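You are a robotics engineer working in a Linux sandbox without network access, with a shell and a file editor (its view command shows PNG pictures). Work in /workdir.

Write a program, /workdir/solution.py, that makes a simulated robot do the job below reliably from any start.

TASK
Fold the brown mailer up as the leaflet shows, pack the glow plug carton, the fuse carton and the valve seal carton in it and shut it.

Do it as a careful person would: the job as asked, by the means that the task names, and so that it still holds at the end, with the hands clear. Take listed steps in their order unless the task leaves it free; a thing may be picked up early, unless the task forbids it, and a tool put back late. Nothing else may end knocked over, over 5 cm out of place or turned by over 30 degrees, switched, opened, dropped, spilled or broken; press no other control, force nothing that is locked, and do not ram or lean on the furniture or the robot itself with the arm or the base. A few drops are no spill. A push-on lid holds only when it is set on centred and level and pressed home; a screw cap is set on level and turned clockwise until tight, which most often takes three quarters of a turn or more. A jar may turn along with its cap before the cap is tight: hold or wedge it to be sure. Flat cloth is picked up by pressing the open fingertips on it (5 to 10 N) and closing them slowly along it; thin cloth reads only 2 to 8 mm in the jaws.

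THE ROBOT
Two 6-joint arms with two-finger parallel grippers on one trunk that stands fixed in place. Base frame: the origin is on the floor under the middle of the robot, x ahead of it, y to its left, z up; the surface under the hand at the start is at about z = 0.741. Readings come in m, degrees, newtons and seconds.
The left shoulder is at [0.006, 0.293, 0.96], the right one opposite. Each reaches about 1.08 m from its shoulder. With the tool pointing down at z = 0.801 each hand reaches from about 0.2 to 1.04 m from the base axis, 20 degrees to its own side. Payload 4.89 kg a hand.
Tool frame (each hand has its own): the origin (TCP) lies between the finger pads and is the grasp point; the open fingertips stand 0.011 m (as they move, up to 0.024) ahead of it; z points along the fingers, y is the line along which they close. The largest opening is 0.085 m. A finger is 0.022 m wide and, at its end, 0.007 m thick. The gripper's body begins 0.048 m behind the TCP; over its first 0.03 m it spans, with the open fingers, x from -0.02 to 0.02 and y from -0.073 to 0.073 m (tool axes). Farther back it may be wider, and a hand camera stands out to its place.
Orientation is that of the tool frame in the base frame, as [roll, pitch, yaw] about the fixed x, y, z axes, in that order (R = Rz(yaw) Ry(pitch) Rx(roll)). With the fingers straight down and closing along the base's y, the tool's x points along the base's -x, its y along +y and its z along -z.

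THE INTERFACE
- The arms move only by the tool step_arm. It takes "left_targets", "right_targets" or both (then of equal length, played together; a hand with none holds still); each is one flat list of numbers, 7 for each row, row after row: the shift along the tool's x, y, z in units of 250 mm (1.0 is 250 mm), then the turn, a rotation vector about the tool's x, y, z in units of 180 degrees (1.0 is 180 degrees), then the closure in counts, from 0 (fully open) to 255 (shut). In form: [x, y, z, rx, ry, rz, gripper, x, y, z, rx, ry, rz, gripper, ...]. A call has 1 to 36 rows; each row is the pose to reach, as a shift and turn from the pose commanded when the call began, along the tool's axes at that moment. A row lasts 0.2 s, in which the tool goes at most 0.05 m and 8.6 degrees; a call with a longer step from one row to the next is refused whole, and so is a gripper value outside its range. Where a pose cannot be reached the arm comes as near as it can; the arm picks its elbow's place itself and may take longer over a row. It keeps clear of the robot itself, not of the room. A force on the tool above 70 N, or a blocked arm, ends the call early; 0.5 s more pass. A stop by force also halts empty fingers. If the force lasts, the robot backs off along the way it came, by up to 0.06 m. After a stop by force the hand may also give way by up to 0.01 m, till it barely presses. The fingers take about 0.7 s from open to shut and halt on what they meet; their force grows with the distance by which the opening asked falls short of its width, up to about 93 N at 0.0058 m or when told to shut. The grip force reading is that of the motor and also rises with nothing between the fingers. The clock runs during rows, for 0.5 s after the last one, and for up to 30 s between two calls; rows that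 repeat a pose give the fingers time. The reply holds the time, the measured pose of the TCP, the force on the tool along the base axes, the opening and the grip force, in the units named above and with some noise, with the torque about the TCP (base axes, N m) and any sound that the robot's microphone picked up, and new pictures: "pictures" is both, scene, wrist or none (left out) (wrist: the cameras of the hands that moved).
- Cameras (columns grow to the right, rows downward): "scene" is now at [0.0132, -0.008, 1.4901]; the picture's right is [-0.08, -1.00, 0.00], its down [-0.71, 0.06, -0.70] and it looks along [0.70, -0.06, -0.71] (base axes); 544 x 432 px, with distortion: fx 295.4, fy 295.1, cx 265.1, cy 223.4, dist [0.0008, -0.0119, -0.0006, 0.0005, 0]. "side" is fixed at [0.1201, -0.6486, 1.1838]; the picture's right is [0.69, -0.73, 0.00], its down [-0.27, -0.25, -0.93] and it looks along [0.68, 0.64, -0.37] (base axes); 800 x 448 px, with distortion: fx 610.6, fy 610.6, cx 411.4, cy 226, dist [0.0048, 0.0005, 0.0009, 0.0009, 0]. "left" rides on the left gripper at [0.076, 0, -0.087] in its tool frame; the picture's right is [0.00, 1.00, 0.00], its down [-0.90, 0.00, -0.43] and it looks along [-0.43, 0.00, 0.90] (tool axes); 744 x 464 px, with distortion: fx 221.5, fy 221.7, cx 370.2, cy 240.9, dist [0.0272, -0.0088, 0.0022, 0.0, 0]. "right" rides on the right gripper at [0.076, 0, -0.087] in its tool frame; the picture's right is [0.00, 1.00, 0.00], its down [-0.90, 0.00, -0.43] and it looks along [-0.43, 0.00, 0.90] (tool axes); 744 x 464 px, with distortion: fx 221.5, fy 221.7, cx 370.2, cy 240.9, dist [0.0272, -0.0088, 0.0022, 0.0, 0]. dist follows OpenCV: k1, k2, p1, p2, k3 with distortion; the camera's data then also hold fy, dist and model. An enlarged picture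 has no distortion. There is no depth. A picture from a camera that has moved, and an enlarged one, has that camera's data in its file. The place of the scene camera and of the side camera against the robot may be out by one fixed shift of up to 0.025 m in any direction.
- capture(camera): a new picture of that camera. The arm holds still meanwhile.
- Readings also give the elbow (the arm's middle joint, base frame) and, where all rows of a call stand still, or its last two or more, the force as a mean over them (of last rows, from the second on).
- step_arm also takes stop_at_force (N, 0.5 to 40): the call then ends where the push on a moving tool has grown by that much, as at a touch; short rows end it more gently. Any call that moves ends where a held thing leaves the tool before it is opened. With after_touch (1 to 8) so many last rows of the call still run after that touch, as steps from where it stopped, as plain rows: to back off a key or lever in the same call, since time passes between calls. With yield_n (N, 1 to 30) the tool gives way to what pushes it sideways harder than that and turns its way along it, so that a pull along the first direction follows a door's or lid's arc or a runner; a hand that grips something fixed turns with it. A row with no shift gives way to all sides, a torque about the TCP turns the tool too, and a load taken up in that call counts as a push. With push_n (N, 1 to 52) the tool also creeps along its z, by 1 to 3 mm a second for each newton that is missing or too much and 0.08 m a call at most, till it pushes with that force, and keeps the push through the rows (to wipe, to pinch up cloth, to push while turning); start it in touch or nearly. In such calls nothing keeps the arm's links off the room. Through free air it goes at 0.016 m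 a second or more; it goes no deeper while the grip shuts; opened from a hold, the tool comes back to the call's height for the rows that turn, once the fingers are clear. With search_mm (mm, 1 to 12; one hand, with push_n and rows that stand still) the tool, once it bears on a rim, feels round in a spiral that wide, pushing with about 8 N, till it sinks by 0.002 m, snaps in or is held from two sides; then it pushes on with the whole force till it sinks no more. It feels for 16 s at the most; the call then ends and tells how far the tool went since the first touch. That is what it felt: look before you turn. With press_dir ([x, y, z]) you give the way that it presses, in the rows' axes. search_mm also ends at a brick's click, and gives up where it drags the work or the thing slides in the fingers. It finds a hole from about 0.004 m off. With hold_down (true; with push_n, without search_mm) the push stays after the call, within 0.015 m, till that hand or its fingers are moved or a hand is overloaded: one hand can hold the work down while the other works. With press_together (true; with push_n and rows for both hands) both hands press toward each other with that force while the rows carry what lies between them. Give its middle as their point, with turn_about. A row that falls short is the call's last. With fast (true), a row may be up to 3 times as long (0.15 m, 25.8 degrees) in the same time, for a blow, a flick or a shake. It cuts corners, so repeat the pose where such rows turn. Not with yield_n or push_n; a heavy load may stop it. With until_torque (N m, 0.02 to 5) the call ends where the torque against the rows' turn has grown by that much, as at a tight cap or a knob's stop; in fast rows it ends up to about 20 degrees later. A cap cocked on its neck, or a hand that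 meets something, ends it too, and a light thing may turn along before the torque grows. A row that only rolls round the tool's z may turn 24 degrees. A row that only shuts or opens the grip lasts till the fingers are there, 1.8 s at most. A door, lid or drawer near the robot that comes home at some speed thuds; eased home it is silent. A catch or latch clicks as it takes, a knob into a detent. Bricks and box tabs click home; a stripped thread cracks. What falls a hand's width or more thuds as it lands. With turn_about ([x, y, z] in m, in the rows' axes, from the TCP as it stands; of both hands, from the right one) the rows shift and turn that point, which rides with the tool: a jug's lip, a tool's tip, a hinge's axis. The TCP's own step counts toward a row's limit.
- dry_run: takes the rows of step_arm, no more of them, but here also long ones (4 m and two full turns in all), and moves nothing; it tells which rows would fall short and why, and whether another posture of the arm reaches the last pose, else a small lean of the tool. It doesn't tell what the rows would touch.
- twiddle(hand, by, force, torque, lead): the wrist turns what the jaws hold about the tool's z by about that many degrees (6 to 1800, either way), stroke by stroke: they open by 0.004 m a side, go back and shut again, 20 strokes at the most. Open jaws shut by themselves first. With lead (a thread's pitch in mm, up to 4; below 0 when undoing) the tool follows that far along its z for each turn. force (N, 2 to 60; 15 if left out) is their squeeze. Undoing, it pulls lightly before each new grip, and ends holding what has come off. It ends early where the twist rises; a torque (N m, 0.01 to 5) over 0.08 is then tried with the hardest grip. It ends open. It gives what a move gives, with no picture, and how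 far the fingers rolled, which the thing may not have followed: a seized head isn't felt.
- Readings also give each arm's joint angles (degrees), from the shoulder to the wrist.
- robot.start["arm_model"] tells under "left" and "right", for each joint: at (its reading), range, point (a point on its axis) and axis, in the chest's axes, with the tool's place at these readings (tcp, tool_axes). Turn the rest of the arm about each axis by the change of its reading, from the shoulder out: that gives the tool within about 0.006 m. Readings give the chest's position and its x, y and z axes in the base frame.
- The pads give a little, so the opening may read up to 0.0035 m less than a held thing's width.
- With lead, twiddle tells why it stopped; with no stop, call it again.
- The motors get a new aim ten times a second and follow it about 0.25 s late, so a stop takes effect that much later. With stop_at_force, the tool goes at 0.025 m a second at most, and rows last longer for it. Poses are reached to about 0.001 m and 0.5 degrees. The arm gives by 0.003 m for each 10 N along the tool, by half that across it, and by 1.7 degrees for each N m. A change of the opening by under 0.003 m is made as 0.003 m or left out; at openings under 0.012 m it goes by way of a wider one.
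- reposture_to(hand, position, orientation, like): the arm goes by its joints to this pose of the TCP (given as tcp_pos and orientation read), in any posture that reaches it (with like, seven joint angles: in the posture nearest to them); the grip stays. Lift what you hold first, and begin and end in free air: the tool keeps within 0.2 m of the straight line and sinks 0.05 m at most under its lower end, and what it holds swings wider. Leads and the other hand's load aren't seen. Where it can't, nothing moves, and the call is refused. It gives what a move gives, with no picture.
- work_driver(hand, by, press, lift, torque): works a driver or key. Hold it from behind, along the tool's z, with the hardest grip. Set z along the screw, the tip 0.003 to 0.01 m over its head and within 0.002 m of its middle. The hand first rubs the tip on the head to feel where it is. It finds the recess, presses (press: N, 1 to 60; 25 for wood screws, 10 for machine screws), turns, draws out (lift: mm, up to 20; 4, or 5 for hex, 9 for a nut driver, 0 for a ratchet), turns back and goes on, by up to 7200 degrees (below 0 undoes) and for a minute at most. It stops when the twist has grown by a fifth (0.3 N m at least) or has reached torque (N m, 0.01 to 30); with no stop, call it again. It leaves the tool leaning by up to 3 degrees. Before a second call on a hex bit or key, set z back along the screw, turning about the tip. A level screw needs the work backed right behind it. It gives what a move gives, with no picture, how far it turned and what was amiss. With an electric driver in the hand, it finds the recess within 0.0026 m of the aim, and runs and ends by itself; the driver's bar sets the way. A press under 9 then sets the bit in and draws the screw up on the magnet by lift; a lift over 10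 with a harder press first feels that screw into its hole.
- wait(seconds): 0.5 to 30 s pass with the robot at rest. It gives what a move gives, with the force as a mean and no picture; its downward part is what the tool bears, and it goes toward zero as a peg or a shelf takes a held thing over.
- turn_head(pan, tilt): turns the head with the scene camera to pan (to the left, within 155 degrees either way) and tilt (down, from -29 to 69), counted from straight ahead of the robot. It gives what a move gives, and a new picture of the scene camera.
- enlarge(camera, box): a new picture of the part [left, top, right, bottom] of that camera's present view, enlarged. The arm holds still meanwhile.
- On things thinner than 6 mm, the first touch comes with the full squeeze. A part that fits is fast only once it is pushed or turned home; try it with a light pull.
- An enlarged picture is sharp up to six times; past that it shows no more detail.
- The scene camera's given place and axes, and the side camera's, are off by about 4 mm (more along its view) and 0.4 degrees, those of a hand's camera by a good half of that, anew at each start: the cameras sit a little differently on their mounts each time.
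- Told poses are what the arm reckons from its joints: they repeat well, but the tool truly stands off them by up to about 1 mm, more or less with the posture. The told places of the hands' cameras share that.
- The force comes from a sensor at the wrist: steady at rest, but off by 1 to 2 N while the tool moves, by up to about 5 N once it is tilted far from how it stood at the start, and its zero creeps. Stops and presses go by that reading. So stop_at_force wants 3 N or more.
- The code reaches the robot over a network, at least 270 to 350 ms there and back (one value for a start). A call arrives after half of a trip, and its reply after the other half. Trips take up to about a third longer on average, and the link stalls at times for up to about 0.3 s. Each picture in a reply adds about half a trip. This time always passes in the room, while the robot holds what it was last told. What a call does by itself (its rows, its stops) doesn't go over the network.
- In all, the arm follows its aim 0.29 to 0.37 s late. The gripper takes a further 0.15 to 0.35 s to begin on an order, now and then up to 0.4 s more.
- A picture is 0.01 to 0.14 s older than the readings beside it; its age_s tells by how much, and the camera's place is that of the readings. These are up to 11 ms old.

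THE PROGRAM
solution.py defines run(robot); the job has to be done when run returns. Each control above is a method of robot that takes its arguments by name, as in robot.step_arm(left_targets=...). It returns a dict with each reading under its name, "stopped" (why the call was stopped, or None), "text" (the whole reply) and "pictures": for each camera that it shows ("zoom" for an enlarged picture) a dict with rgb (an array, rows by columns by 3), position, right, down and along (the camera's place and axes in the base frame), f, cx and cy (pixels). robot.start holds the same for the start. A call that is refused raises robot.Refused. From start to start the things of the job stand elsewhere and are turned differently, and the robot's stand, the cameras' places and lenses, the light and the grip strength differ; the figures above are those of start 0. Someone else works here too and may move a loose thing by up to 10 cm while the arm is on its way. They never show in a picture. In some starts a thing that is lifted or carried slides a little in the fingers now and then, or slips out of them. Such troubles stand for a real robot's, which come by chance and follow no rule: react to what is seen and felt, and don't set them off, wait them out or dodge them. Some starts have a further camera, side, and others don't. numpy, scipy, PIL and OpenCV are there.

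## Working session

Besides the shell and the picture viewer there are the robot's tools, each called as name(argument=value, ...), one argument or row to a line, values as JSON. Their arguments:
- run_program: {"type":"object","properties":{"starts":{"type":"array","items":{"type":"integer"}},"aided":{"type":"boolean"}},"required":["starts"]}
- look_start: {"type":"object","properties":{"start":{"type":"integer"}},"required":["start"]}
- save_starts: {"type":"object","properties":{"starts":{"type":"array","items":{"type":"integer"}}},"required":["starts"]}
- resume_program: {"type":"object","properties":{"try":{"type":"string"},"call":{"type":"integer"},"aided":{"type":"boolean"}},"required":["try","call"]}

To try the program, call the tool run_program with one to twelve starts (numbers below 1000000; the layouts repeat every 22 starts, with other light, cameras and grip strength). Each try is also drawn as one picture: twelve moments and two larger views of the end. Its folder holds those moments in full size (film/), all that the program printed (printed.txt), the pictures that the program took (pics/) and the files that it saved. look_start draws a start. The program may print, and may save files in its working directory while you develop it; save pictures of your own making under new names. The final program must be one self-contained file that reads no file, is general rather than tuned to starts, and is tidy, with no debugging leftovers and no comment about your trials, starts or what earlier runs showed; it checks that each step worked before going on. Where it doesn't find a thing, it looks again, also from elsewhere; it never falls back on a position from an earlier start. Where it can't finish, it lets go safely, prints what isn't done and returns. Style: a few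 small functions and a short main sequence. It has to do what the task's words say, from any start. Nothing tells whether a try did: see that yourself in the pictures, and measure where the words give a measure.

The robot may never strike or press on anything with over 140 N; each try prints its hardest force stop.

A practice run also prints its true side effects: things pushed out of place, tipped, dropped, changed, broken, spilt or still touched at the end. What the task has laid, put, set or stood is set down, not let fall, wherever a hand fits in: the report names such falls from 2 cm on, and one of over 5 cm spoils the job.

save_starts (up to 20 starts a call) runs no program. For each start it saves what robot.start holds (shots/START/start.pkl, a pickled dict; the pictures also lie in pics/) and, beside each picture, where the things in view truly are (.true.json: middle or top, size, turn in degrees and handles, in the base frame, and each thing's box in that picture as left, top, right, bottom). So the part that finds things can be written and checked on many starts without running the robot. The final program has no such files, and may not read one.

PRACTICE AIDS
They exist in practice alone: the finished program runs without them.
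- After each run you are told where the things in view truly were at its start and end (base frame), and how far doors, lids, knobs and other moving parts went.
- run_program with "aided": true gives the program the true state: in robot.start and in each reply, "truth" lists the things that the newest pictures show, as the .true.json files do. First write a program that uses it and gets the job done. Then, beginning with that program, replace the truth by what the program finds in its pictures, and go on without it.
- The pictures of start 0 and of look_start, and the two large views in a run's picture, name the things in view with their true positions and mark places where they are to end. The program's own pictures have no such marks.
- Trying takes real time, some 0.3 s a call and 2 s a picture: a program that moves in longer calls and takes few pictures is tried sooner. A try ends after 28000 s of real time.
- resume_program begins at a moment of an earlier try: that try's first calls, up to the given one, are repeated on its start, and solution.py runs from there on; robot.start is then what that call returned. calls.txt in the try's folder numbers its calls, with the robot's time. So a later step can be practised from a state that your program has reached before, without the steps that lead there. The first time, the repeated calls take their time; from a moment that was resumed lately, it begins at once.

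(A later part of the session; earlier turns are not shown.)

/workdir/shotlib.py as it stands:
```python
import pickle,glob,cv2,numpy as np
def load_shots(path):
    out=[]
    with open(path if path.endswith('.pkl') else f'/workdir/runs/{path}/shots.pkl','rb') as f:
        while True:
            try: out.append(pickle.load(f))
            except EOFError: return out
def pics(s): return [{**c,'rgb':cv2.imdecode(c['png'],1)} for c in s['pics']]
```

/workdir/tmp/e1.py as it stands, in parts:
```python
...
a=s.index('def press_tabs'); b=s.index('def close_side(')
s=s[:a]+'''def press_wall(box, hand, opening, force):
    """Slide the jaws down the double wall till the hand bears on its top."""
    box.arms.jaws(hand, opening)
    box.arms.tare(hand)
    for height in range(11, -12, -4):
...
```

```bash
cd /workdir && sed -n 1160,1322p solution.py; sed -n 526,580p solution.py; awk '$0 ~ /capture|enlarge/' runs/106_start400004/calls.txt | awk 'NR>60' | cut -c1-60 | grep enlarge | tr '\n' ';' | cut -c1-2500
```

```text
# ---------------------------------------------------------------- cartons

def astride(height, opening):
    return (0, 0, height), aim(15), min(opening, 85)


def draw_nearer(carton, line, hand, distance):
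    """Hook the fingertips behind a far carton, with the camera on top, and draw it along the line toward the arm."""
    slant = carton.yaw - line.yaw
    tip = vec(0, 26 + 0.5 / np.max(np.abs([sin(slant), cos(slant)]) / carton.shape[:2]), 13)
    lean = np.clip(-spare_reach(hand, line.pose(tip, aim())) / 4, 30, 58)
    hook, turning = (tip, aim(lean, -90, 80, -SIDE[hand])), ((0, -100 - distance, 200), aim(15, -90, 0, -SIDE[hand]))
    line.go(hand, turning, offset(hook, 0, -90, 130), offset(hook, 0, -20, 32))
    if not line.go(hand, offset(hook, 0, 0, 20), hook, step=5, stop_at_force=5) or line.tip(hand)[0][2] < 21:
        line.shift(hand, (0, -distance, 0), step=10, stop_at_force=8)
    line.shift(hand, (0, 0, 50), step=10)
    line.go(hand, turning)


def close_gently(arms, hand):
    """Close in by the jaws' smallest stroke till it falls short: asked for a millimetre less, they crush a carton."""
    free = arms.opening(hand)
    for start in (1.6, 1.95, 2.3) * 8:
        arms.move({hand: [(*arms.goal[hand][:2], free + extra) for extra in (6, start)]})
        before = arms.opening(hand)
        arms.jaws(hand, free - 0.4)
        free = min(free, arms.opening(hand))
        if arms.squeeze(hand) > 1.8 or 0.8 < before - arms.opening(hand) < 2.15:
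            break
    arms.gripped[hand] = free


def take(carton, hand):
    """Look at a carton from close by, grip it and lift it. Tells whether it is held."""
    arms, planned = carton.arms, carton.variant(carton.origin)
    carton.go(hand, offset(astride(200, 85), 0, -35, 0), astride(60, 85), astride(60, 85))
    seen = carton.look(hand)
    carton.yaw = planned.yaw + wrap(carton.yaw - planned.yaw, 180)
    if not seen or np.linalg.norm(carton.origin - planned.origin) > 15 or abs(carton.yaw - planned.yaw) > 20:
        return False
    width, _, height = carton.shape
    carton.go(hand, astride(height + 10, width + 20))
    if carton.go(hand, astride(7, width + 20), step=4, stop_at_force=5):
        return False
    carton.go(hand, astride(6, min(width + 5, 78.3)), step=0.15)
    close_gently(arms, hand)
    carton.shift(hand, (0, 0, 30), step=10)
    return arms.holds(hand) and arms.opening(hand) > width - 6


def carry(frame, hand, *way):
    for pose in way:
        if frame.arms.holds(hand):
            frame.go(hand, (*pose, frame.arms.goal[hand][2]), step=30)


def set_down(frame, hand, pose, nudge=0):
    """Lower the held carton, nudge it back, set it down and let go. Tells whether it was still held."""
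    carry(frame, hand, offset(pose, 0, 0, 28))
    if not frame.arms.holds(hand):
        return False
    touched = frame.shift(hand, (0, 0, -24), step=3, stop_at_force=4)
    frame.go(hand, *[offset(frame.tip(hand), 0, v, 2 * touched) for v in (0, nudge)], step=2)
    frame.shift(hand, (0, 0, pose[0][2] - 2 - frame.tip(hand)[0][2]), step=3, stop_at_force=4)
    frame.arms.jaws(hand, frame.arms.gripped.pop(hand) + 6)
    frame.shift(hand, -85 * pose[1][:, 2], step=20)
    return True


def crowding(carton, box, hand):
    """How far the knuckles or the camera of a hand astride the carton would reach past the tip of the lid's wing."""
    across = SIDE[hand] * box.local(carton.at([(0, -15, 0), (0, -100, 0)]))[:, 0]
    return max(0, *(150 + vec(80, 38) - across)) if box.locked else 0


def handle(carton, box, deliver):
    """One go at getting hold of a carton and delivering it; ends with a look at the result."""
    hand = "left" if carton.origin[1] > box.origin[1] else "right"
    outward = carton.origin[:2] - ARM_BASE[hand]
    line = Frame(box.arms, carton.origin, np.degrees(np.arctan2(outward[1], outward[0])) - 90)
    carton.become(min((carton.variant(carton.origin, turned) for turned in (0, 180)),
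                      key=lambda grip: abs(wrap(grip.yaw - line.yaw)) + min(crowding(grip, box, hand), 70)))
    spare, overlap = spare_reach(hand, carton.pose(*astride(0, 85))), crowding(carton, box, hand)
    if overlap:
        move_mailer(box, OTHER[hand], box.at((-SIDE[hand] * (overlap + 12), 0, 0)), box.yaw)
    elif spare < -15:
        draw_nearer(carton, line, hand, 15 - spare)
    elif take(carton, hand):
        deliver(hand)
    if hand in box.arms.gripped:
        let_go(box, hand)
    park(box, hand)
    look_for_cartons(box)


def clear_way(box):
    """Set aside the cartons that lie where the blank has to go, or that the raised lid would screen."""
    def gaps(points):
        swept = np.vstack([place.at(OUTLINE) for place in route(box)])
        return np.minimum(cdist(points, swept).min(axis=1), np.abs(box.table.local(points)[:, 0]) - 200)

    def in_way():
        return [carton for carton in box.cartons if gaps(carton.footprint()).min() < 18]

    def aside(carton, hand):
        others = [other.origin for other in box.cartons if other is not carton]
        spots = box.table.spots(80, 240, 20).reshape(-1, 3)
        spots = spots[np.linalg.norm(spots[:, :2] - ARM_BASE[hand], axis=1) < WRIST_REACH]
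        room = np.min([gaps(spots) - carton.shape.max() / 2 - 35, cdist(spots, others).min(axis=1) - 115,
                       SIDE[hand] * box.table.local(spots)[:, 0] - 320], axis=0)
        spot = spots[np.argmax(10 * np.minimum(room, 0) - np.linalg.norm(spots - carton.origin, axis=1))]
        set_down(box.table, hand, (box.table.local(spot) + (0, 0, 6), aim(15)))

    def step():
        carton = in_way()[0]
        handle(carton, box, lambda hand: aside(carton, hand))
    look_for_cartons(box)
    until(lambda: not in_way(), step, "a carton lies in the blank's way", tries=9)


def square_up(box, hand, width):
    """Push the slanting long carton round till it lies along the back wall."""
    start = vec(-34 * SIDE[hand], -28, CARD + 7), aim(3)
    park(box, hand)
    hold_rim(box, OTHER[hand])
    box.go(hand, offset(start, 0, 0, 110), offset(start, 0, 0, 35))
    box.go(hand, start, step=4, stop_at_force=5)
    for _ in range(3):
        if box.tip(hand)[0][1] < 37 - width:
            box.go(hand, ((12 * SIDE[hand], 45 - width, CARD + 7), aim(15)), step=4, stop_at_force=5)
    box.shift(hand, (0, -4, 0))
    box.shift(hand, (0, -20, 85), step=20)
    release(box, OTHER[hand])


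def put_in(carton, box, hand):
    """The long carton goes to the back and the short ones in front of it; a twist keeps the knuckles off the walls."""
    side, (width, depth, _) = carton.side, carton.shape
    if side:
        room = 49.5 - box.cartons[0].shape[0]
        level, spot = aim(15), vec(side * (68 - width / 2), min(room - depth / 2, -8), CARD + 5 + width / 2 * sin(15))
        twist = turn((0, 1, 0), -15 * side)
    else:
        level, spot = aim(15, 0, 0, SIDE[hand]), vec(-16 * SIDE[hand], 3.5, CARD + 6)
        twist = turn(UP, -41 * SIDE[hand]) @ turn((1, 0, 0), -5)
    beside = vec(SIDE[hand] * 240, -20, 36), level
    park(box, OTHER[hand])
    carry(box, hand, beside)
    box.look()
    carry(box, hand, offset(beside, 0, 0, 62), ((spot[0], -15, 98), level))
    if set_down(box, hand, (spot, twist @ level), 8 * abs(side)) and not side:
        square_up(box, hand, width)


def pack(box):
    look_for_cartons(box)
    for carton in box.cartons:
        until(lambda: carton.packed, lambda: handle(carton, box, lambda hand: put_in(carton, box, hand)),
              f"the {carton.name} carton is not packed", tries=9)


# ---------------------------------------------------------------- lid


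class Carton(Thing):
    """A carton; it is gripped across the first of its three sizes."""
    piece, thickness, packed = 8, 0, False

    def __init__(self, table, name):
        super().__init__(table.arms, table.origin, table.yaw)
        self.name, ((self.hue, self.tolerance), self.vivid, self.usual, self.side) = name, CARTONS[name]

    def faces(self):
        foot, top = (self.at(np.insert(strip(-0.5, 0.5, -0.5, 0.5), 2, z, axis=1) * self.shape) for z in (0, 1))
        return [top] + [vec(foot[k - 1], foot[k], top[k], top[k - 1]) for k in range(4)]

    def footprint(self):
        return self.at(grid(span(0.5, 0.5), span(0.5, 0.25), [0]).reshape(-1, 3) * self.shape)

    def unknowns(self):
        return [(self.shape, k, 0.06 * size) for k, size in enumerate(self.usual)]

    def tint(self, view, palest=0.25, chroma=0):
        hue, saturation, value = cv2.split(cv2.cvtColor(view.colours(), cv2.COLOR_RGB2HSV))
        tests = (self.tolerance - np.abs(wrap(hue - self.hue))) / 7, 6 * (saturation - palest), value / 25 - 0.6
        return np.clip(tests, 0, 1).prod(axis=0) * (saturation * value > chroma)

    def mask(self, view):
        return np.clip(self.tint(view, 0.08) + np.maximum(view.colours().max(axis=2) / 35 - 4.5, 0), 0, 1)

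    def measure(self, views, centre, reach):
        sights, self.shape = self.sights(views), vec(*self.usual)
        rival = self.variant(centre).search(sights, reach, 90, 4)
        self.keep_best(sights, [rival, rival.variant(rival.origin, 90).search(sights, 12, 0, 3)])
        return self.agreement(sights).mean()

    def area_in(self, box, views):
        inside = box.at(grid(span(70, 2), span(50, 2), [20]))
        return np.nansum([view.at(self.tint(view, *self.vivid), inside) for view in views])

    def find(self, views, box):
        """Find the carton by its colour, in the mailer or else on the table."""
        self.packed = len(box.locked) == 2 and self.area_in(box, views) > 90
        if self.packed:
            return True
        spots = box.table.spots(15, 460, 5)
        tops = spots + (0, 0, 12)
        tints = [view.at(self.tint(view), tops) * box.leaves_free(view, tops) for view in views]
        evidence = cv2.GaussianBlur(np.nansum(tints, axis=0), (0, 0), 4)
        return evidence.max() > 0.35 and self.measure(views, spots.reshape(-1, 3)[evidence.argmax()], 36) > 0.25

    def look(self, hand):
        return self.measure([self.arms.cameras[hand].view()], self.origin, 20) > 0.45


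NEAR, WIDE = (110, 20, 8), (300, 60, 10)

216 496.7 s enlarge;219 498.8 s enlarge;249 563.6 s enlarge;256 573.7 s enlarge;291 644.1 s enlarge;308 676.1 s enlarge;352 770.2 s enlarge;397 861.8 s enlarge;417 898.9 s enlarge;426 916.3 s enlarge;433 927.6 s enlarge;444 953.8 s enlarge;454 981.0 s enlarge;461 991.1 s enlarge;468 1002.5 s enlarge;478 1031.3 s enlarge;485 1041.2 s enlarge;493 1053.2 s enlarge;503 1082.4 s enlarge;508 1090.2 s enlarge;
```

```bash
cd /workdir && cat tmp/sh.py; cat lg.sh; head -5 runs/106_start400004/calls.txt | cut -c1-200
```

```text
import sys; sys.path.insert(0,'/workdir')
from shotlib import *
# sh.py RUN call[:cam] ...
S=load_shots(sys.argv[1]); ims=[]
for a in sys.argv[2:]:
    c,_,k=a.partition(':'); s=min(S,key=lambda s:abs(s['call']-int(c)))
    for i in k or '0':
        p=pics(s)[int(i)]['rgb']; f=min(400/p.shape[0],600/p.shape[1]); p=cv2.resize(p,None,fx=f,fy=f,interpolation=cv2.INTER_AREA); ims.append(cv2.copyMakeBorder(p,0,402-p.shape[0],0,602-p.shape[1],0))
ims+=[0*ims[0]]*(-len(ims)%3*(len(ims)>3)); cv2.imwrite('/workdir/tmp/a.png',np.vstack([np.hstack(ims[i:i+3]) for i in range(0,len(ims),3)])[...,::-1])
# lg.sh RUN START FROM TO [pattern]
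f=$(find /workdir/runs/$1_start$2 -name log.txt); awk -v a=${3:-0} -v b=${4:-99999} '{ if ($1+0>0) n=$1+0; if (n>=a && n<=b) print }' $f | grep -E "${5:-.}" | grep -v "park<[^!]*$" | sed -E 's/\[ +/[/g; s/ +/ /g; s/\. / /g; s/\.\]/]/g' | cut -c1-${6:-210}
1 2.4 s step_arm
2 2.8 s capture
3 3.4 s capture
4 4.0 s capture
5 10.7 s step_arm
```

```bash
cd /workdir && ls runs/106_start400004/pics | grep zoom.png | tr '\n' ' '; sed -n 290,400p runs/106_start400004/calls.txt | cut -c1-40 | tr '\n' ';'
```

```text
024_zoom.png 044_zoom.png 056_zoom.png 083_zoom.png 103_zoom.png 116_zoom.png 136_zoom.png 146_zoom.png 153_zoom.png 174_zoom.png 184_zoom.png 190_zoom.png 203_zoom.png 209_zoom.png 241_zoom.png 246_zoom.png 254_zoom.png 257_zoom.png 289_zoom.png 296_zoom.png 334_zoom.png 351_zoom.png 397_zoom.png 444_zoom.png 464_zoom.png 473_zoom.png 480_zoom.png 492_zoom.png 502_zoom.png 510_zoom.png 517_zoom.png 527_zoom.png 535_zoom.png 543_zoom.png 553_zoom.png 558_zoom.png 290 643.7 s step_arm;291 644.1 s enlarge;292 644.6 s capture;293 645.3 s capture;294 647.5 s step_arm;295 650.4 s step_arm;296 652.8 s step_arm;297 655.7 s step_arm;298 657.1 s step_arm;299 659.1 s step_arm;300 660.8 s step_arm;301 663.0 s step_arm;302 666.2 s step_arm;303 668.9 s step_arm;304 670.8 s step_arm;305 673.0 s step_arm;306 674.4 s step_arm;307 675.7 s step_arm;308 676.1 s enlarge;309 676.7 s capture;310 677.3 s capture;311 681.0 s step_arm;312 683.9 s step_arm;313 685.8 s step_arm;314 689.5 s step_arm;315 690.8 s step_arm;316 692.9 s step_arm;317 694.8 s step_arm;318 698.3 s step_arm;319 701.5 s step_arm;320 703.9 s step_arm;321 704.2 s capture;322 704.8 s capture;323 705.4 s capture;324 710.1 s step_arm;325 710.5 s capture;326 712.1 s step_arm;327 714.3 s step_arm;328 719.5 s step_arm;329 721.9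 s step_arm;330 723.9 s step_arm;331 726.2 s step_arm;332 728.2 s step_arm;333 730.3 s step_arm;334 732.2 s step_arm;335 734.5 s step_arm;336 736.5 s step_arm;337 739.0 s step_arm;338 741.1 s step_arm;339 743.2 s step_arm;340 745.2 s step_arm;341 747.3 s step_arm;342 749.3 s step_arm;343 752.0 s step_arm;344 754.0 s step_arm;345 756.9 s step_arm;346 759.0 s step_arm;347 761.6 s step_arm;348 763.6 s step_arm;349 765.3 s step_arm;350 767.7 s step_arm;351 769.8 s step_arm;352 770.2 s enlarge;353 770.9 s capture;354 771.5 s capture;355 773.7 s step_arm;356 776.1 s step_arm;357 777.7 s step_arm;358 780.6 s step_arm;359 783.0 s step_arm;360 784.8 s step_arm;361 786.4 s step_arm;362 788.5 s step_arm;363 791.9 s step_arm;364 794.1 s step_arm;365 794.5 s capture;366 795.0 s capture;367 795.7 s capture;368 800.6 s step_arm;369 801.0 s capture;370 805.3 s step_arm;371 807.6 s step_arm;372 808.0 s capture;373 808.6 s capture;374 809.2 s capture;375 814.3 s step_arm;376 814.6 s capture;377 817.0 s step_arm;378 819.1 s step_arm;379 823.6 s step_arm;380 825.7 s step_arm;381 827.7 s step_arm;382 830.4 s step_arm;383 832.5 s step_arm;384 835.2 s step_arm;385 837.2 s step_arm;386 839.4 s step_arm;387 841.4 s step_arm;388 843.5 s step_arm;389 845.5 s step_arm;390 848.0 s step_arm;391 849.9 s step_arm;392 852.1 s step_arm;393 854.1 s step_arm;394 855.8 s step_arm;395 858.3 s step_arm;396 861.3 s step_arm;397 861.8 s enlarge;398 862.4 s capture;399 863.0 s capture;400 865.3 s step_arm;
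```

```bash
cd /workdir && ls runs/106_start400004/pics | grep png | awk -F_ '$1>345 && $1<470' | tr '\n' ' '; python3 - <<'E'
import cv2,numpy as np,glob
d='/workdir/runs/106_start400004/pics/'
ims=[]
for n in ['397_zoom','444_zoom','464_zoom','473_zoom']:
    p=cv2.imread(d+n+'.png'); ims.append(cv2.resize(p,(600,480)))
cv2.imwrite('/workdir/tmp/a.png',np.vstack([np.hstack(ims[:2]),np.hstack(ims[2:])]))
E
```

```text
351_zoom.png 352_left.png 353_right.png 365_scene.png 366_left.png 367_right.png 369_right.png 397_zoom.png 398_left.png 399_right.png 411_scene.png 412_left.png 413_right.png 415_right.png 418_scene.png 419_left.png 420_right.png 422_right.png 444_zoom.png 445_left.png 446_right.png 457_scene.png 458_left.png 459_right.png 464_zoom.png 465_left.png 466_right.png 
```

View /workdir/tmp/a.png

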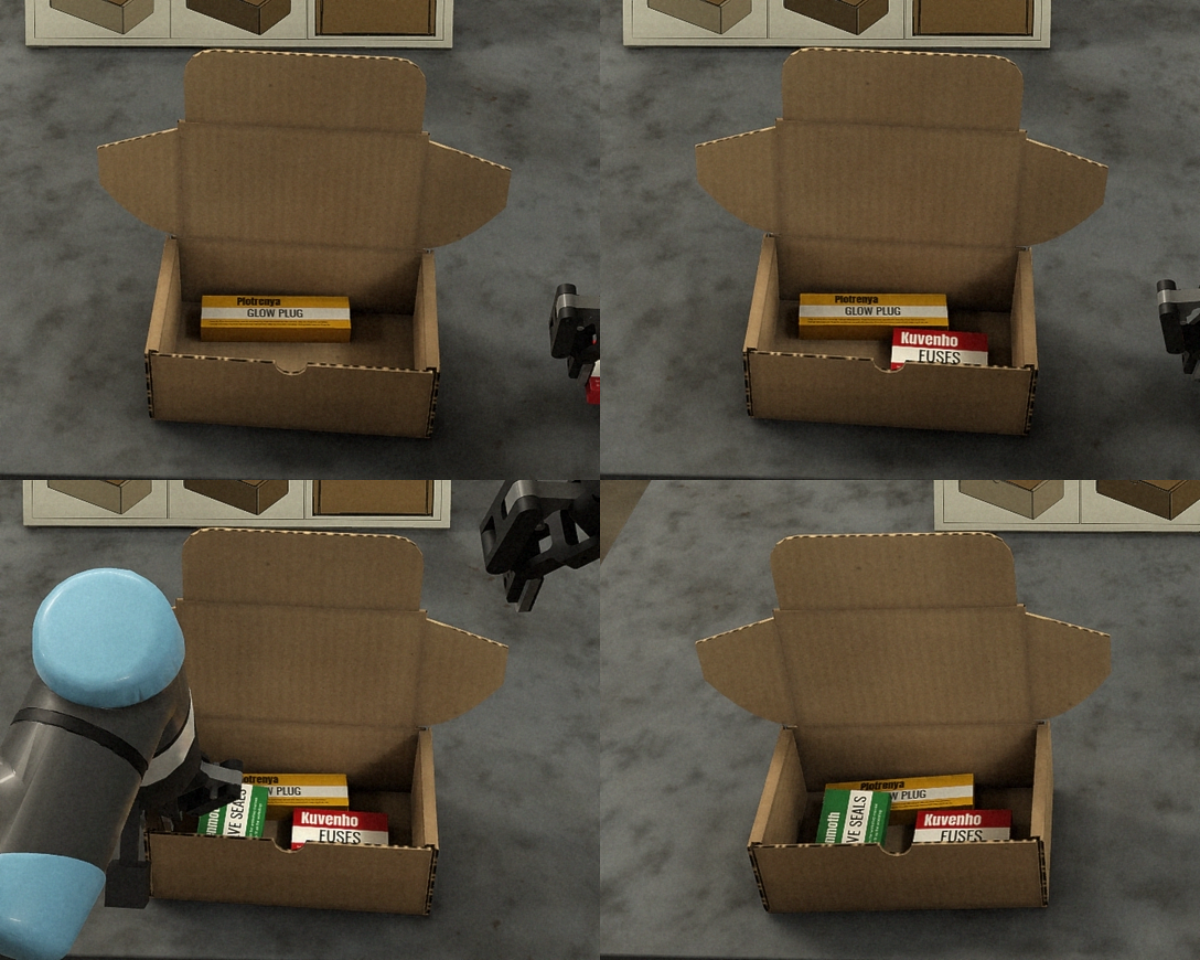

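run_program(
  starts=[400012,400013,400014,400015,400016,400017,400018,400019,400020,400021,400022],
)

```text
start 400012: the program ran to its end; ended at 1015 s after 502 calls; force stops 0; side effects: none; picture: runs/107_start400012/film.png
truly, at the start (base frame, m): brown mailer middle [0.771, 0.041, 0.739], turned -57.0 degrees; glow plug carton middle [0.874, 0.371, 0.747], turned 159.0 degrees; brown mailer inside top [0.775, 0.044, 0.74], turned -57.0 degrees; fuse carton middle [0.964, -0.242, 0.746], turned 166.0 degrees; valve seal carton middle [0.785, -0.268, 0.746], turned -87.0 degrees; brown mailer left inner wall middle [0.658, 0.216, 0.739], turned to 0.0 degrees (shut 90.0, open 0.0); brown mailer left wall top middle [0.678, 0.184, 0.739], turned to 0.0 degrees (shut 90.0, open 0.0); brown mailer left outer wall middle [0.699, 0.153, 0.739], turned to -0.0 degrees (shut 90.0, open 0.0); brown mailer left front ear middle [0.63, 0.093, 0.739], turned to -0.0 degrees (shut 90.0, open 0.0); brown mailer left back ear middle [0.781, 0.191, 0.739], turned to 0.0 degrees (shut 90.0, open 0.0); brown mailer left lid wing middle [0.861, 0.234, 0.739], turned to 0.0 degrees (shut 90.0, open 0.0); brown mailer front wall middle [0.695, -0.008, 0.739], turned to 0.0 degrees (shut 90.0, open 0.0); brown mailer right front ear middle [0.762, -0.108, 0.739], turned to -0.0 degrees (shut 90.0, open 0.0); brown mailer back wall middle [0.848, 0.091, 0.739], turned to -0.0 degrees (shut 90.0, open 0.0); brown mailer right inner wall middle [0.885, -0.133, 0.739], turned to 0.0 degrees (shut 90.0, open 0.0); brown mailer right wall top middle [0.865, -0.102, 0.739], turned to 0.0 degrees (shut 90.0, open 0.0)
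truly, at the end (base frame, m): brown mailer middle [0.74, 0.173, 0.739], turned -90.0 degrees; glow plug carton middle [0.78, 0.185, 0.75], turned 90.0 degrees; brown mailer inside top [0.744, 0.173, 0.74], turned -90.0 degrees; fuse carton middle [0.739, 0.135, 0.749], turned 91.0 degrees; valve seal carton middle [0.733, 0.217, 0.749], turned -180.0 degrees; brown mailer left wall top middle [0.739, 0.269, 0.808], turned to 91.5 degrees (shut 90.0, open 0.0); brown mailer right wall top middle [0.74, 0.078, 0.808], turned to 90.7 degrees (shut 90.0, open 0.0); brown mailer left front ear middle [0.708, 0.268, 0.772], turned to 89.5 degrees (shut 90.0, open 0.0); brown mailer left outer wall middle [0.739, 0.272, 0.774], turned to 89.6 degrees (shut 90.0, open 0.0); brown mailer right front ear middle [0.708, 0.078, 0.772], turned to 89.5 degrees (shut 90.0, open 0.0); brown mailer right outer wall middle [0.74, 0.075, 0.774], turned to 89.6 degrees (shut 90.0, open 0.0); brown mailer left inner wall middle [0.739, 0.265, 0.774], turned to 87.9 degrees (shut 90.0, open 0.0); brown mailer left lid wing middle [0.741, 0.258, 0.78], turned to 96.1 degrees (shut 90.0, open 0.0); brown mailer right inner wall middle [0.74, 0.082, 0.774], turned to 88.7 degrees (shut 90.0, open 0.0); brown mailer right lid wing middle [0.742, 0.088, 0.78], turned to 94.5 degrees (shut 90.0, open 0.0); brown mailer left back ear middle [0.77, 0.269, 0.772], turned to 89.5 degrees (shut 90.0, open 0.0)
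truly, parts that move: brown mailer left inner wall turns from 90 (shut) to 0 (open) degrees: 0 at the start, 0 to 99.6 on the way, 87.9 at the end; brown mailer left wall top turns from 90 (shut) to 0 (open) degrees: 0 at the start, 0 to 94.7 on the way, 91.5 at the end; brown mailer left outer wall turns from 90 (shut) to 0 (open) degrees: -0 at the start, -0 to 90.5 on the way, 89.6 at the end; brown mailer left front ear turns from 90 (shut) to 0 (open) degrees: -0 at the start, -0 to 149 on the way, 89.5 at the end; brown mailer left back ear turns from 90 (shut) to 0 (open) degrees: 0 at the start, -17.4 to 147.9 on the way, 89.5 at the end; brown mailer left lid wing turns from 90 (shut) to 0 (open) degrees: 0 at the start, 0 to 167.8 on the way, 96.1 at the end; brown mailer front wall turns from 90 (shut) to 0 (open) degrees: 0 at the start, -3.4 to 129.8 on the way, 89.3 at the end; brown mailer right front ear turns from 90 (shut) to 0 (open) degrees: -0 at the start, -0 to 148.2 on the way, 89.5 at the end

start 400013: the program ran to its end; ended at 1031 s after 532 calls; force stops 0; side effects: none; picture: runs/107_start400013/film.png
truly, at the start (base frame, m): brown mailer middle [0.763, 0.031, 0.745], turned -69.0 degrees; glow plug carton middle [0.782, 0.334, 0.753], turned -111.0 degrees; brown mailer inside top [0.767, 0.032, 0.747], turned -69.0 degrees; fuse carton middle [0.779, -0.27, 0.751], turned 5.0 degrees; valve seal carton middle [0.893, -0.313, 0.752], turned 113.0 degrees; brown mailer left front ear middle [0.637, 0.111, 0.745], turned to -0.0 degrees (shut 90.0, open 0.0); brown mailer right front ear middle [0.722, -0.113, 0.745], turned to -0.0 degrees (shut 90.0, open 0.0); brown mailer left inner wall middle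 [0.689, 0.225, 0.745], turned to 0.0 degrees (shut 90.0, open 0.0); brown mailer left wall top middle [0.703, 0.19, 0.745], turned to 0.0 degrees (shut 90.0, open 0.0); brown mailer left outer wall middle [0.716, 0.155, 0.745], turned to -0.0 degrees (shut 90.0, open 0.0); brown mailer right inner wall middle [0.837, -0.164, 0.745], turned to 0.0 degrees (shut 90.0, open 0.0); brown mailer front wall middle [0.679, -0.001, 0.745], turned to 0.0 degrees (shut 90.0, open 0.0); brown mailer right wall top middle [0.824, -0.129, 0.745], turned to 0.0 degrees (shut 90.0, open 0.0); brown mailer right outer wall middle [0.811, -0.094, 0.745], turned to -0.0 degrees (shut 90.0, open 0.0); brown mailer left back ear middle [0.804, 0.175, 0.745], turned to 0.0 degrees (shut 90.0, open 0.0)
truly, at the end (base frame, m): brown mailer middle [0.68, 0.177, 0.745], turned -90.0 degrees; glow plug carton middle [0.718, 0.187, 0.756], turned -90.0 degrees; brown mailer inside top [0.684, 0.177, 0.747], turned -90.0 degrees; fuse carton middle [0.679, 0.139, 0.754], turned -90.0 degrees; valve seal carton middle [0.671, 0.219, 0.755], turned 180.0 degrees; brown mailer left wall top middle [0.68, 0.272, 0.814], turned to 91.0 degrees (shut 90.0, open 0.0); brown mailer right wall top middle [0.679, 0.082, 0.814], turned to 90.5 degrees (shut 90.0, open 0.0); brown mailer left front ear middle [0.648, 0.272, 0.779], turned to 89.5 degrees (shut 90.0, open 0.0); brown mailer left outer wall middle [0.68, 0.276, 0.78], turned to 89.6 degrees (shut 90.0, open 0.0); brown mailer right front ear middle [0.648, 0.082, 0.779], turned to 89.5 degrees (shut 90.0, open 0.0); brown mailer right outer wall middle [0.679, 0.079, 0.78], turned to 89.6 degrees (shut 90.0, open 0.0); brown mailer left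 inner wall middle [0.68, 0.269, 0.78], turned to 88.4 degrees (shut 90.0, open 0.0); brown mailer left lid wing middle [0.681, 0.262, 0.787], turned to 94.8 degrees (shut 90.0, open 0.0); brown mailer right inner wall middle [0.679, 0.086, 0.78], turned to 88.9 degrees (shut 90.0, open 0.0); brown mailer right lid wing middle [0.681, 0.092, 0.787], turned to 94.9 degrees (shut 90.0, open 0.0); brown mailer left back ear middle [0.711, 0.272, 0.778], turned to 89.5 degrees (shut 90.0, open 0.0)
truly, parts that move: brown mailer left front ear turns from 90 (shut) to 0 (open) degrees: -0 at the start, -0 to 151.2 on the way, 89.5 at the end; brown mailer right front ear turns from 90 (shut) to 0 (open) degrees: -0 at the start, -0 to 150.1 on the way, 89.5 at the end; brown mailer left inner wall turns from 90 (shut) to 0 (open) degrees: 0 at the start, 0 to 117.6 on the way, 88.4 at the end; brown mailer left wall top turns from 90 (shut) to 0 (open) degrees: 0 at the start, 0 to 94.9 on the way, 91 at the end; brown mailer left outer wall turns from 90 (shut) to 0 (open) degrees: -0 at the start, -0 to 90.5 on the way, 89.6 at the end; brown mailer right inner wall turns from 90 (shut) to 0 (open) degrees: 0 at the start, 0 to 114.8 on the way, 88.9 at the end; brown mailer front wall turns from 90 (shut) to 0 (open) degrees: 0 at the start, -4.2 to 132.9 on the way, 89.3 at the end; brown mailer right wall top turns from 90 (shut) to 0 (open) degrees: 0 at the start, 0 to 94.1 on the way, 90.5 at the end

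start 400014: the program ran to its end; ended at 1107 s after 566 calls; force stops 0; side effects: none; picture: runs/107_start400014/film.png
truly, at the start (base frame, m): brown mailer middle [0.727, 0.068, 0.74], turned -63.0 degrees; glow plug carton middle [0.723, 0.413, 0.748], turned 40.0 degrees; brown mailer inside top [0.73, 0.07, 0.741], turned -63.0 degrees; fuse carton middle [0.731, -0.212, 0.746], turned -33.0 degrees; valve seal carton middle [0.914, -0.19, 0.747], turned -142.0 degrees; brown mailer left inner wall middle [0.631, 0.253, 0.74], turned to 0.0 degrees (shut 90.0, open 0.0); brown mailer left wall top middle [0.648, 0.22, 0.74], turned to 0.0 degrees (shut 90.0, open 0.0); brown mailer left outer wall middle [0.666, 0.186, 0.74], turned to -0.0 degrees (shut 90.0, open 0.0); brown mailer left back ear middle [0.751, 0.216, 0.74], turned to 0.0 degrees (shut 90.0, open 0.0); brown mailer left front ear middle [0.592, 0.133, 0.74], turned to -0.0 degrees (shut 90.0, open 0.0); brown mailer left lid wing middle [0.835, 0.251, 0.74], turned to 0.0 degrees (shut 90.0, open 0.0); brown mailer right front ear middle [0.703, -0.08, 0.74], turned to -0.0 degrees (shut 90.0, open 0.0); brown mailer right inner wall middle [0.823, -0.117, 0.74], turned to 0.0 degrees (shut 90.0, open 0.0); brown mailer back wall middle [0.808, 0.11, 0.74], turned to -0.0 degrees (shut 90.0, open 0.0); brown mailer right wall top middle [0.806, -0.084, 0.74], turned to 0.0 degrees (shut 90.0, open 0.0); brown mailer front wall middle [0.646, 0.026, 0.74], turned to 0.0 degrees (shut 90.0, open 0.0)
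truly, at the end (base frame, m): brown mailer middle [0.701, 0.176, 0.74], turned -90.0 degrees; glow plug carton middle [0.74, 0.192, 0.751], turned -90.0 degrees; brown mailer inside top [0.705, 0.176, 0.741], turned -90.0 degrees; fuse carton middle [0.702, 0.138, 0.749], turned -89.0 degrees; valve seal carton middle [0.691, 0.219, 0.75], turned -179.0 degrees; brown mailer left wall top middle [0.701, 0.271, 0.809], turned to 90.8 degrees (shut 90.0, open 0.0); brown mailer right wall top middle [0.7, 0.081, 0.809], turned to 91.3 degrees (shut 90.0, open 0.0); brown mailer left front ear middle [0.669, 0.271, 0.773], turned to 89.5 degrees (shut 90.0, open 0.0); brown mailer left outer wall middle [0.701, 0.275, 0.775], turned to 89.6 degrees (shut 90.0, open 0.0); brown mailer right front ear middle [0.669, 0.081, 0.773], turned to 89.5 degrees (shut 90.0, open 0.0); brown mailer right outer wall middle [0.7, 0.078, 0.775], turned to 89.6 degrees (shut 90.0, open 0.0); brown mailer left inner wall middle [0.701, 0.267, 0.775], turned to 88.6 degrees (shut 90.0, open 0.0); brown mailer left lid wing middle [0.702, 0.261, 0.781], turned to 94.9 degrees (shut 90.0, open 0.0); brown mailer right inner wall middle [0.7, 0.085, 0.775], turned to 88.1 degrees (shut 90.0, open 0.0); brown mailer right lid wing middle [0.702, 0.091, 0.781], turned to 94.9 degrees (shut 90.0, open 0.0); brown mailer left back ear middle [0.731, 0.271, 0.773], turned to 89.5 degrees (shut 90.0, open 0.0)
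truly, parts that move: brown mailer left inner wall turns from 90 (shut) to 0 (open) degrees: 0 at the start, 0 to 120.3 on the way, 88.6 at the end; brown mailer left wall top turns from 90 (shut) to 0 (open) degrees: 0 at the start, 0 to 94 on the way, 90.8 at the end; brown mailer left outer wall turns from 90 (shut) to 0 (open) degrees: -0 at the start, -0 to 90.4 on the way, 89.6 at the end; brown mailer left back ear turns from 90 (shut) to 0 (open) degrees: 0 at the start, -24.6 to 149.3 on the way, 89.5 at the end; brown mailer left front ear turns from 90 (shut) to 0 (open) degrees: -0 at the start, -0 to 149.5 on the way, 89.5 at the end; brown mailer left lid wing turns from 90 (shut) to 0 (open) degrees: 0 at the start, -0.3 to 167.9 on the way, 94.9 at the end; brown mailer right front ear turns from 90 (shut) to 0 (open) degrees: -0 at the start, -0 to 150.7 on the way, 89.5 at the end; brown mailer right inner wall turns from 90 (shut) to 0 (open) degrees: 0 at the start, 0 to 120.8 on the way, 88.1 at the end

start 400015: the program ran to its end; ended at 1050 s after 529 calls; force stops 0; side effects: none; picture: runs/107_start400015/film.png
truly, at the start (base frame, m): brown mailer middle [0.723, 0.068, 0.749], turned -90.0 degrees; glow plug carton middle [0.931, 0.284, 0.757], turned 4.0 degrees; brown mailer inside top [0.727, 0.068, 0.75], turned -90.0 degrees; fuse carton middle [0.776, -0.338, 0.755], turned -60.0 degrees; valve seal carton middle [0.628, -0.256, 0.756], turned -49.0 degrees; brown mailer right inner wall middle [0.722, -0.14, 0.749], turned to 0.0 degrees (shut 90.0, open 0.0); brown mailer right wall top middle [0.722, -0.103, 0.749], turned to 0.0 degrees (shut 90.0, open 0.0); brown mailer right front ear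 middle [0.632, -0.052, 0.749], turned to -0.0 degrees (shut 90.0, open 0.0); brown mailer right outer wall middle [0.722, -0.065, 0.749], turned to -0.0 degrees (shut 90.0, open 0.0); brown mailer left front ear middle [0.634, 0.189, 0.749], turned to -0.0 degrees (shut 90.0, open 0.0); brown mailer front wall middle [0.632, 0.068, 0.749], turned to 0.0 degrees (shut 90.0, open 0.0); brown mailer right back ear middle [0.812, -0.053, 0.749], turned to 0.0 degrees (shut 90.0, open 0.0); brown mailer left outer wall middle [0.723, 0.201, 0.749], turned to -0.0 degrees (shut 90.0, open 0.0); brown mailer left wall top middle [0.723, 0.239, 0.749], turned to 0.0 degrees (shut 90.0, open 0.0); brown mailer left inner wall middle [0.724, 0.276, 0.749], turned to 0.0 degrees (shut 90.0, open 0.0); brown mailer right lid wing middle [0.902, -0.046, 0.749], turned to 0.0 degrees (shut 90.0, open 0.0)
truly, at the end (base frame, m): brown mailer middle [0.67, 0.168, 0.749], turned -91.0 degrees; glow plug carton middle [0.71, 0.183, 0.76], turned -91.0 degrees; brown mailer inside top [0.674, 0.168, 0.75], turned -91.0 degrees; fuse carton middle [0.67, 0.129, 0.758], turned -90.0 degrees; valve seal carton middle [0.662, 0.209, 0.759], turned -1.0 degrees; brown mailer left wall top middle [0.672, 0.263, 0.818], turned to 91.4 degrees (shut 90.0, open 0.0); brown mailer right wall top middle [0.669, 0.073, 0.818], turned to 90.4 degrees (shut 90.0, open 0.0); brown mailer left front ear middle [0.64, 0.264, 0.782], turned to 89.5 degrees (shut 90.0, open 0.0); brown mailer left outer wall middle [0.672, 0.267, 0.784], turned to 89.6 degrees (shut 90.0, open 0.0); brown mailer right front ear middle [0.637, 0.074, 0.782], turned to 89.5 degrees (shut 90.0, open 0.0); brown mailer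 right outer wall middle [0.669, 0.07, 0.784], turned to 89.6 degrees (shut 90.0, open 0.0); brown mailer left inner wall middle [0.672, 0.26, 0.784], turned to 88.0 degrees (shut 90.0, open 0.0); brown mailer left lid wing middle [0.673, 0.253, 0.79], turned to 94.7 degrees (shut 90.0, open 0.0); brown mailer right inner wall middle [0.669, 0.077, 0.784], turned to 89.0 degrees (shut 90.0, open 0.0); brown mailer right lid wing middle [0.671, 0.084, 0.79], turned to 96.0 degrees (shut 90.0, open 0.0); brown mailer left back ear middle [0.703, 0.263, 0.781], turned to 89.5 degrees (shut 90.0, open 0.0)
truly, parts that move: brown mailer right inner wall turns from 90 (shut) to 0 (open) degrees: 0 at the start, 0 to 119.6 on the way, 89 at the end; brown mailer right wall top turns from 90 (shut) to 0 (open) degrees: 0 at the start, 0 to 94 on the way, 90.4 at the end; brown mailer right front ear turns from 90 (shut) to 0 (open) degrees: -0 at the start, -0 to 149.3 on the way, 89.5 at the end; brown mailer right outer wall turns from 90 (shut) to 0 (open) degrees: -0 at the start, -0 to 90.4 on the way, 89.6 at the end; brown mailer left front ear turns from 90 (shut) to 0 (open) degrees: -0 at the start, -0 to 150.7 on the way, 89.5 at the end; brown mailer front wall turns from 90 (shut) to 0 (open) degrees: 0 at the start, -3.8 to 132.9 on the way, 89.3 at the end; brown mailer right back ear turns from 90 (shut) to 0 (open) degrees: 0 at the start, -19 to 150.7 on the way, 89.5 at the end; brown mailer left outer wall turns from 90 (shut) to 0 (open) degrees: -0 at the start, -0 to 90.4 on the way, 89.6 at the end

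start 400016: the program ran to its end; ended at 1064 s after 521 calls; force stops 0; side effects: none; picture: runs/107_start400016/film.png
truly, at the start (base frame, m): brown mailer middle [0.758, -0.115, 0.737], turned -104.0 degrees; glow plug carton middle [0.75, 0.249, 0.744], turned -100.0 degrees; brown mailer inside top [0.762, -0.116, 0.738], turned -104.0 degrees; fuse carton middle [0.709, -0.464, 0.743], turned 113.0 degrees; valve seal carton middle [0.842, -0.417, 0.744], turned 62.0 degrees; brown mailer left front ear middle [0.701, 0.024, 0.737], turned to -0.0 degrees (shut 90.0, open 0.0); brown mailer front wall middle [0.671, -0.092, 0.737], turned to 0.0 degrees (shut 90.0, open 0.0); brown mailer left wall top middle [0.801, 0.051, 0.737], turned to 0.0 degrees (shut 90.0, open 0.0); brown mailer left outer wall middle [0.791, 0.014, 0.737], turned to -0.0 degrees (shut 90.0, open 0.0); brown mailer left inner wall middle [0.81, 0.087, 0.737], turned to 0.0 degrees (shut 90.0, open 0.0); brown mailer right inner wall middle [0.707, -0.316, 0.737], turned to 0.0 degrees (shut 90.0, open 0.0); brown mailer right wall top middle [0.716, -0.28, 0.737], turned to 0.0 degrees (shut 90.0, open 0.0); brown mailer right front ear middle [0.642, -0.209, 0.737], turned to -0.0 degrees (shut 90.0, open 0.0); brown mailer right outer wall middle [0.726, -0.244, 0.737], turned to -0.0 degrees (shut 90.0, open 0.0); brown mailer left back ear middle [0.875, -0.02, 0.737], turned to 0.0 degrees (shut 90.0, open 0.0)
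truly, at the end (base frame, m): brown mailer middle [0.681, 0.166, 0.737], turned -90.0 degrees; glow plug carton middle [0.719, 0.176, 0.747], turned 90.0 degrees; brown mailer inside top [0.685, 0.166, 0.738], turned -90.0 degrees; fuse carton middle [0.681, 0.129, 0.746], turned 90.0 degrees; valve seal carton middle [0.675, 0.212, 0.747], turned 0.0 degrees; brown mailer left wall top middle [0.681, 0.261, 0.806], turned to 90.8 degrees (shut 90.0, open 0.0); brown mailer right wall top middle [0.681, 0.071, 0.806], turned to 91.2 degrees (shut 90.0, open 0.0); brown mailer left front ear middle [0.649, 0.261, 0.77], turned to 89.5 degrees (shut 90.0, open 0.0); brown mailer left outer wall middle [0.681, 0.265, 0.772], turned to 89.6 degrees (shut 90.0, open 0.0); brown mailer right front ear middle [0.649, 0.071, 0.77], turned to 89.5 degrees (shut 90.0, open 0.0); brown mailer right outer wall middle [0.681, 0.068, 0.772], turned to 89.6 degrees (shut 90.0, open 0.0); brown mailer left inner wall middle [0.681, 0.257, 0.772], turned to 88.6 degrees (shut 90.0, open 0.0); brown mailer left lid wing middle [0.682, 0.25, 0.778], turned to 97.4 degrees (shut 90.0, open 0.0); brown mailer right inner wall middle [0.681, 0.075, 0.772], turned to 88.2 degrees (shut 90.0, open 0.0); brown mailer right lid wing middle [0.682, 0.082, 0.778], turned to 97.1 degrees (shut 90.0, open 0.0); brown mailer left back ear middle [0.712, 0.261, 0.77], turned to 89.5 degrees (shut 90.0, open 0.0)
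truly, parts that move: brown mailer left front ear turns from 90 (shut) to 0 (open) degrees: -0 at the start, -0 to 148.7 on the way, 89.5 at the end; brown mailer front wall turns from 90 (shut) to 0 (open) degrees: 0 at the start, -3.9 to 130.2 on the way, 89.3 at the end; brown mailer left wall top turns from 90 (shut) to 0 (open) degrees: 0 at the start, 0 to 94.4 on the way, 90.8 at the end; brown mailer left outer wall turns from 90 (shut) to 0 (open) degrees: -0 at the start, -0 to 90.9 on the way, 89.6 at the end; brown mailer left inner wall turns from 90 (shut) to 0 (open) degrees: 0 at the start, 0 to 101.2 on the way, 88.6 at the end; brown mailer right inner wall turns from 90 (shut) to 0 (open) degrees: 0 at the start, 0 to 114.6 on the way, 88.2 at the end; brown mailer right wall top turns from 90 (shut) to 0 (open) degrees: 0 at the start, 0 to 94.7 on the way, 91.2 at the end; brown mailer right front ear turns from 90 (shut) to 0 (open) degrees: -0 at the start, -0 to 148.1 on the way, 89.5 at the end

start 400017: the program ran to its end; ended at 1169 s after 582 calls; force stops 0; side effects: none; picture: runs/107_start400017/film.png
truly, at the start (base frame, m): brown mailer middle [0.729, 0.082, 0.744], turned -78.0 degrees; glow plug carton middle [0.885, 0.375, 0.751], turned -20.0 degrees; brown mailer inside top [0.733, 0.083, 0.746], turned -78.0 degrees; fuse carton middle [0.663, -0.215, 0.751], turned 168.0 degrees; valve seal carton middle [0.932, -0.108, 0.751], turned -174.0 degrees; brown mailer left inner wall middle [0.686, 0.286, 0.744], turned to 0.0 degrees (shut 90.0, open 0.0); brown mailer left wall top middle [0.694, 0.249, 0.744], turned to 0.0 degrees (shut 90.0, open 0.0); brown mailer left front ear middle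 [0.617, 0.181, 0.744], turned to -0.0 degrees (shut 90.0, open 0.0); brown mailer left outer wall middle [0.702, 0.212, 0.744], turned to -0.0 degrees (shut 90.0, open 0.0); brown mailer right inner wall middle [0.772, -0.122, 0.744], turned to 0.0 degrees (shut 90.0, open 0.0); brown mailer right wall top middle [0.764, -0.085, 0.744], turned to 0.0 degrees (shut 90.0, open 0.0); brown mailer left back ear middle [0.792, 0.218, 0.744], turned to 0.0 degrees (shut 90.0, open 0.0); brown mailer right front ear middle [0.666, -0.054, 0.744], turned to -0.0 degrees (shut 90.0, open 0.0); brown mailer right outer wall middle [0.756, -0.048, 0.744], turned to -0.0 degrees (shut 90.0, open 0.0); brown mailer front wall middle [0.64, 0.063, 0.744], turned to 0.0 degrees (shut 90.0, open 0.0)
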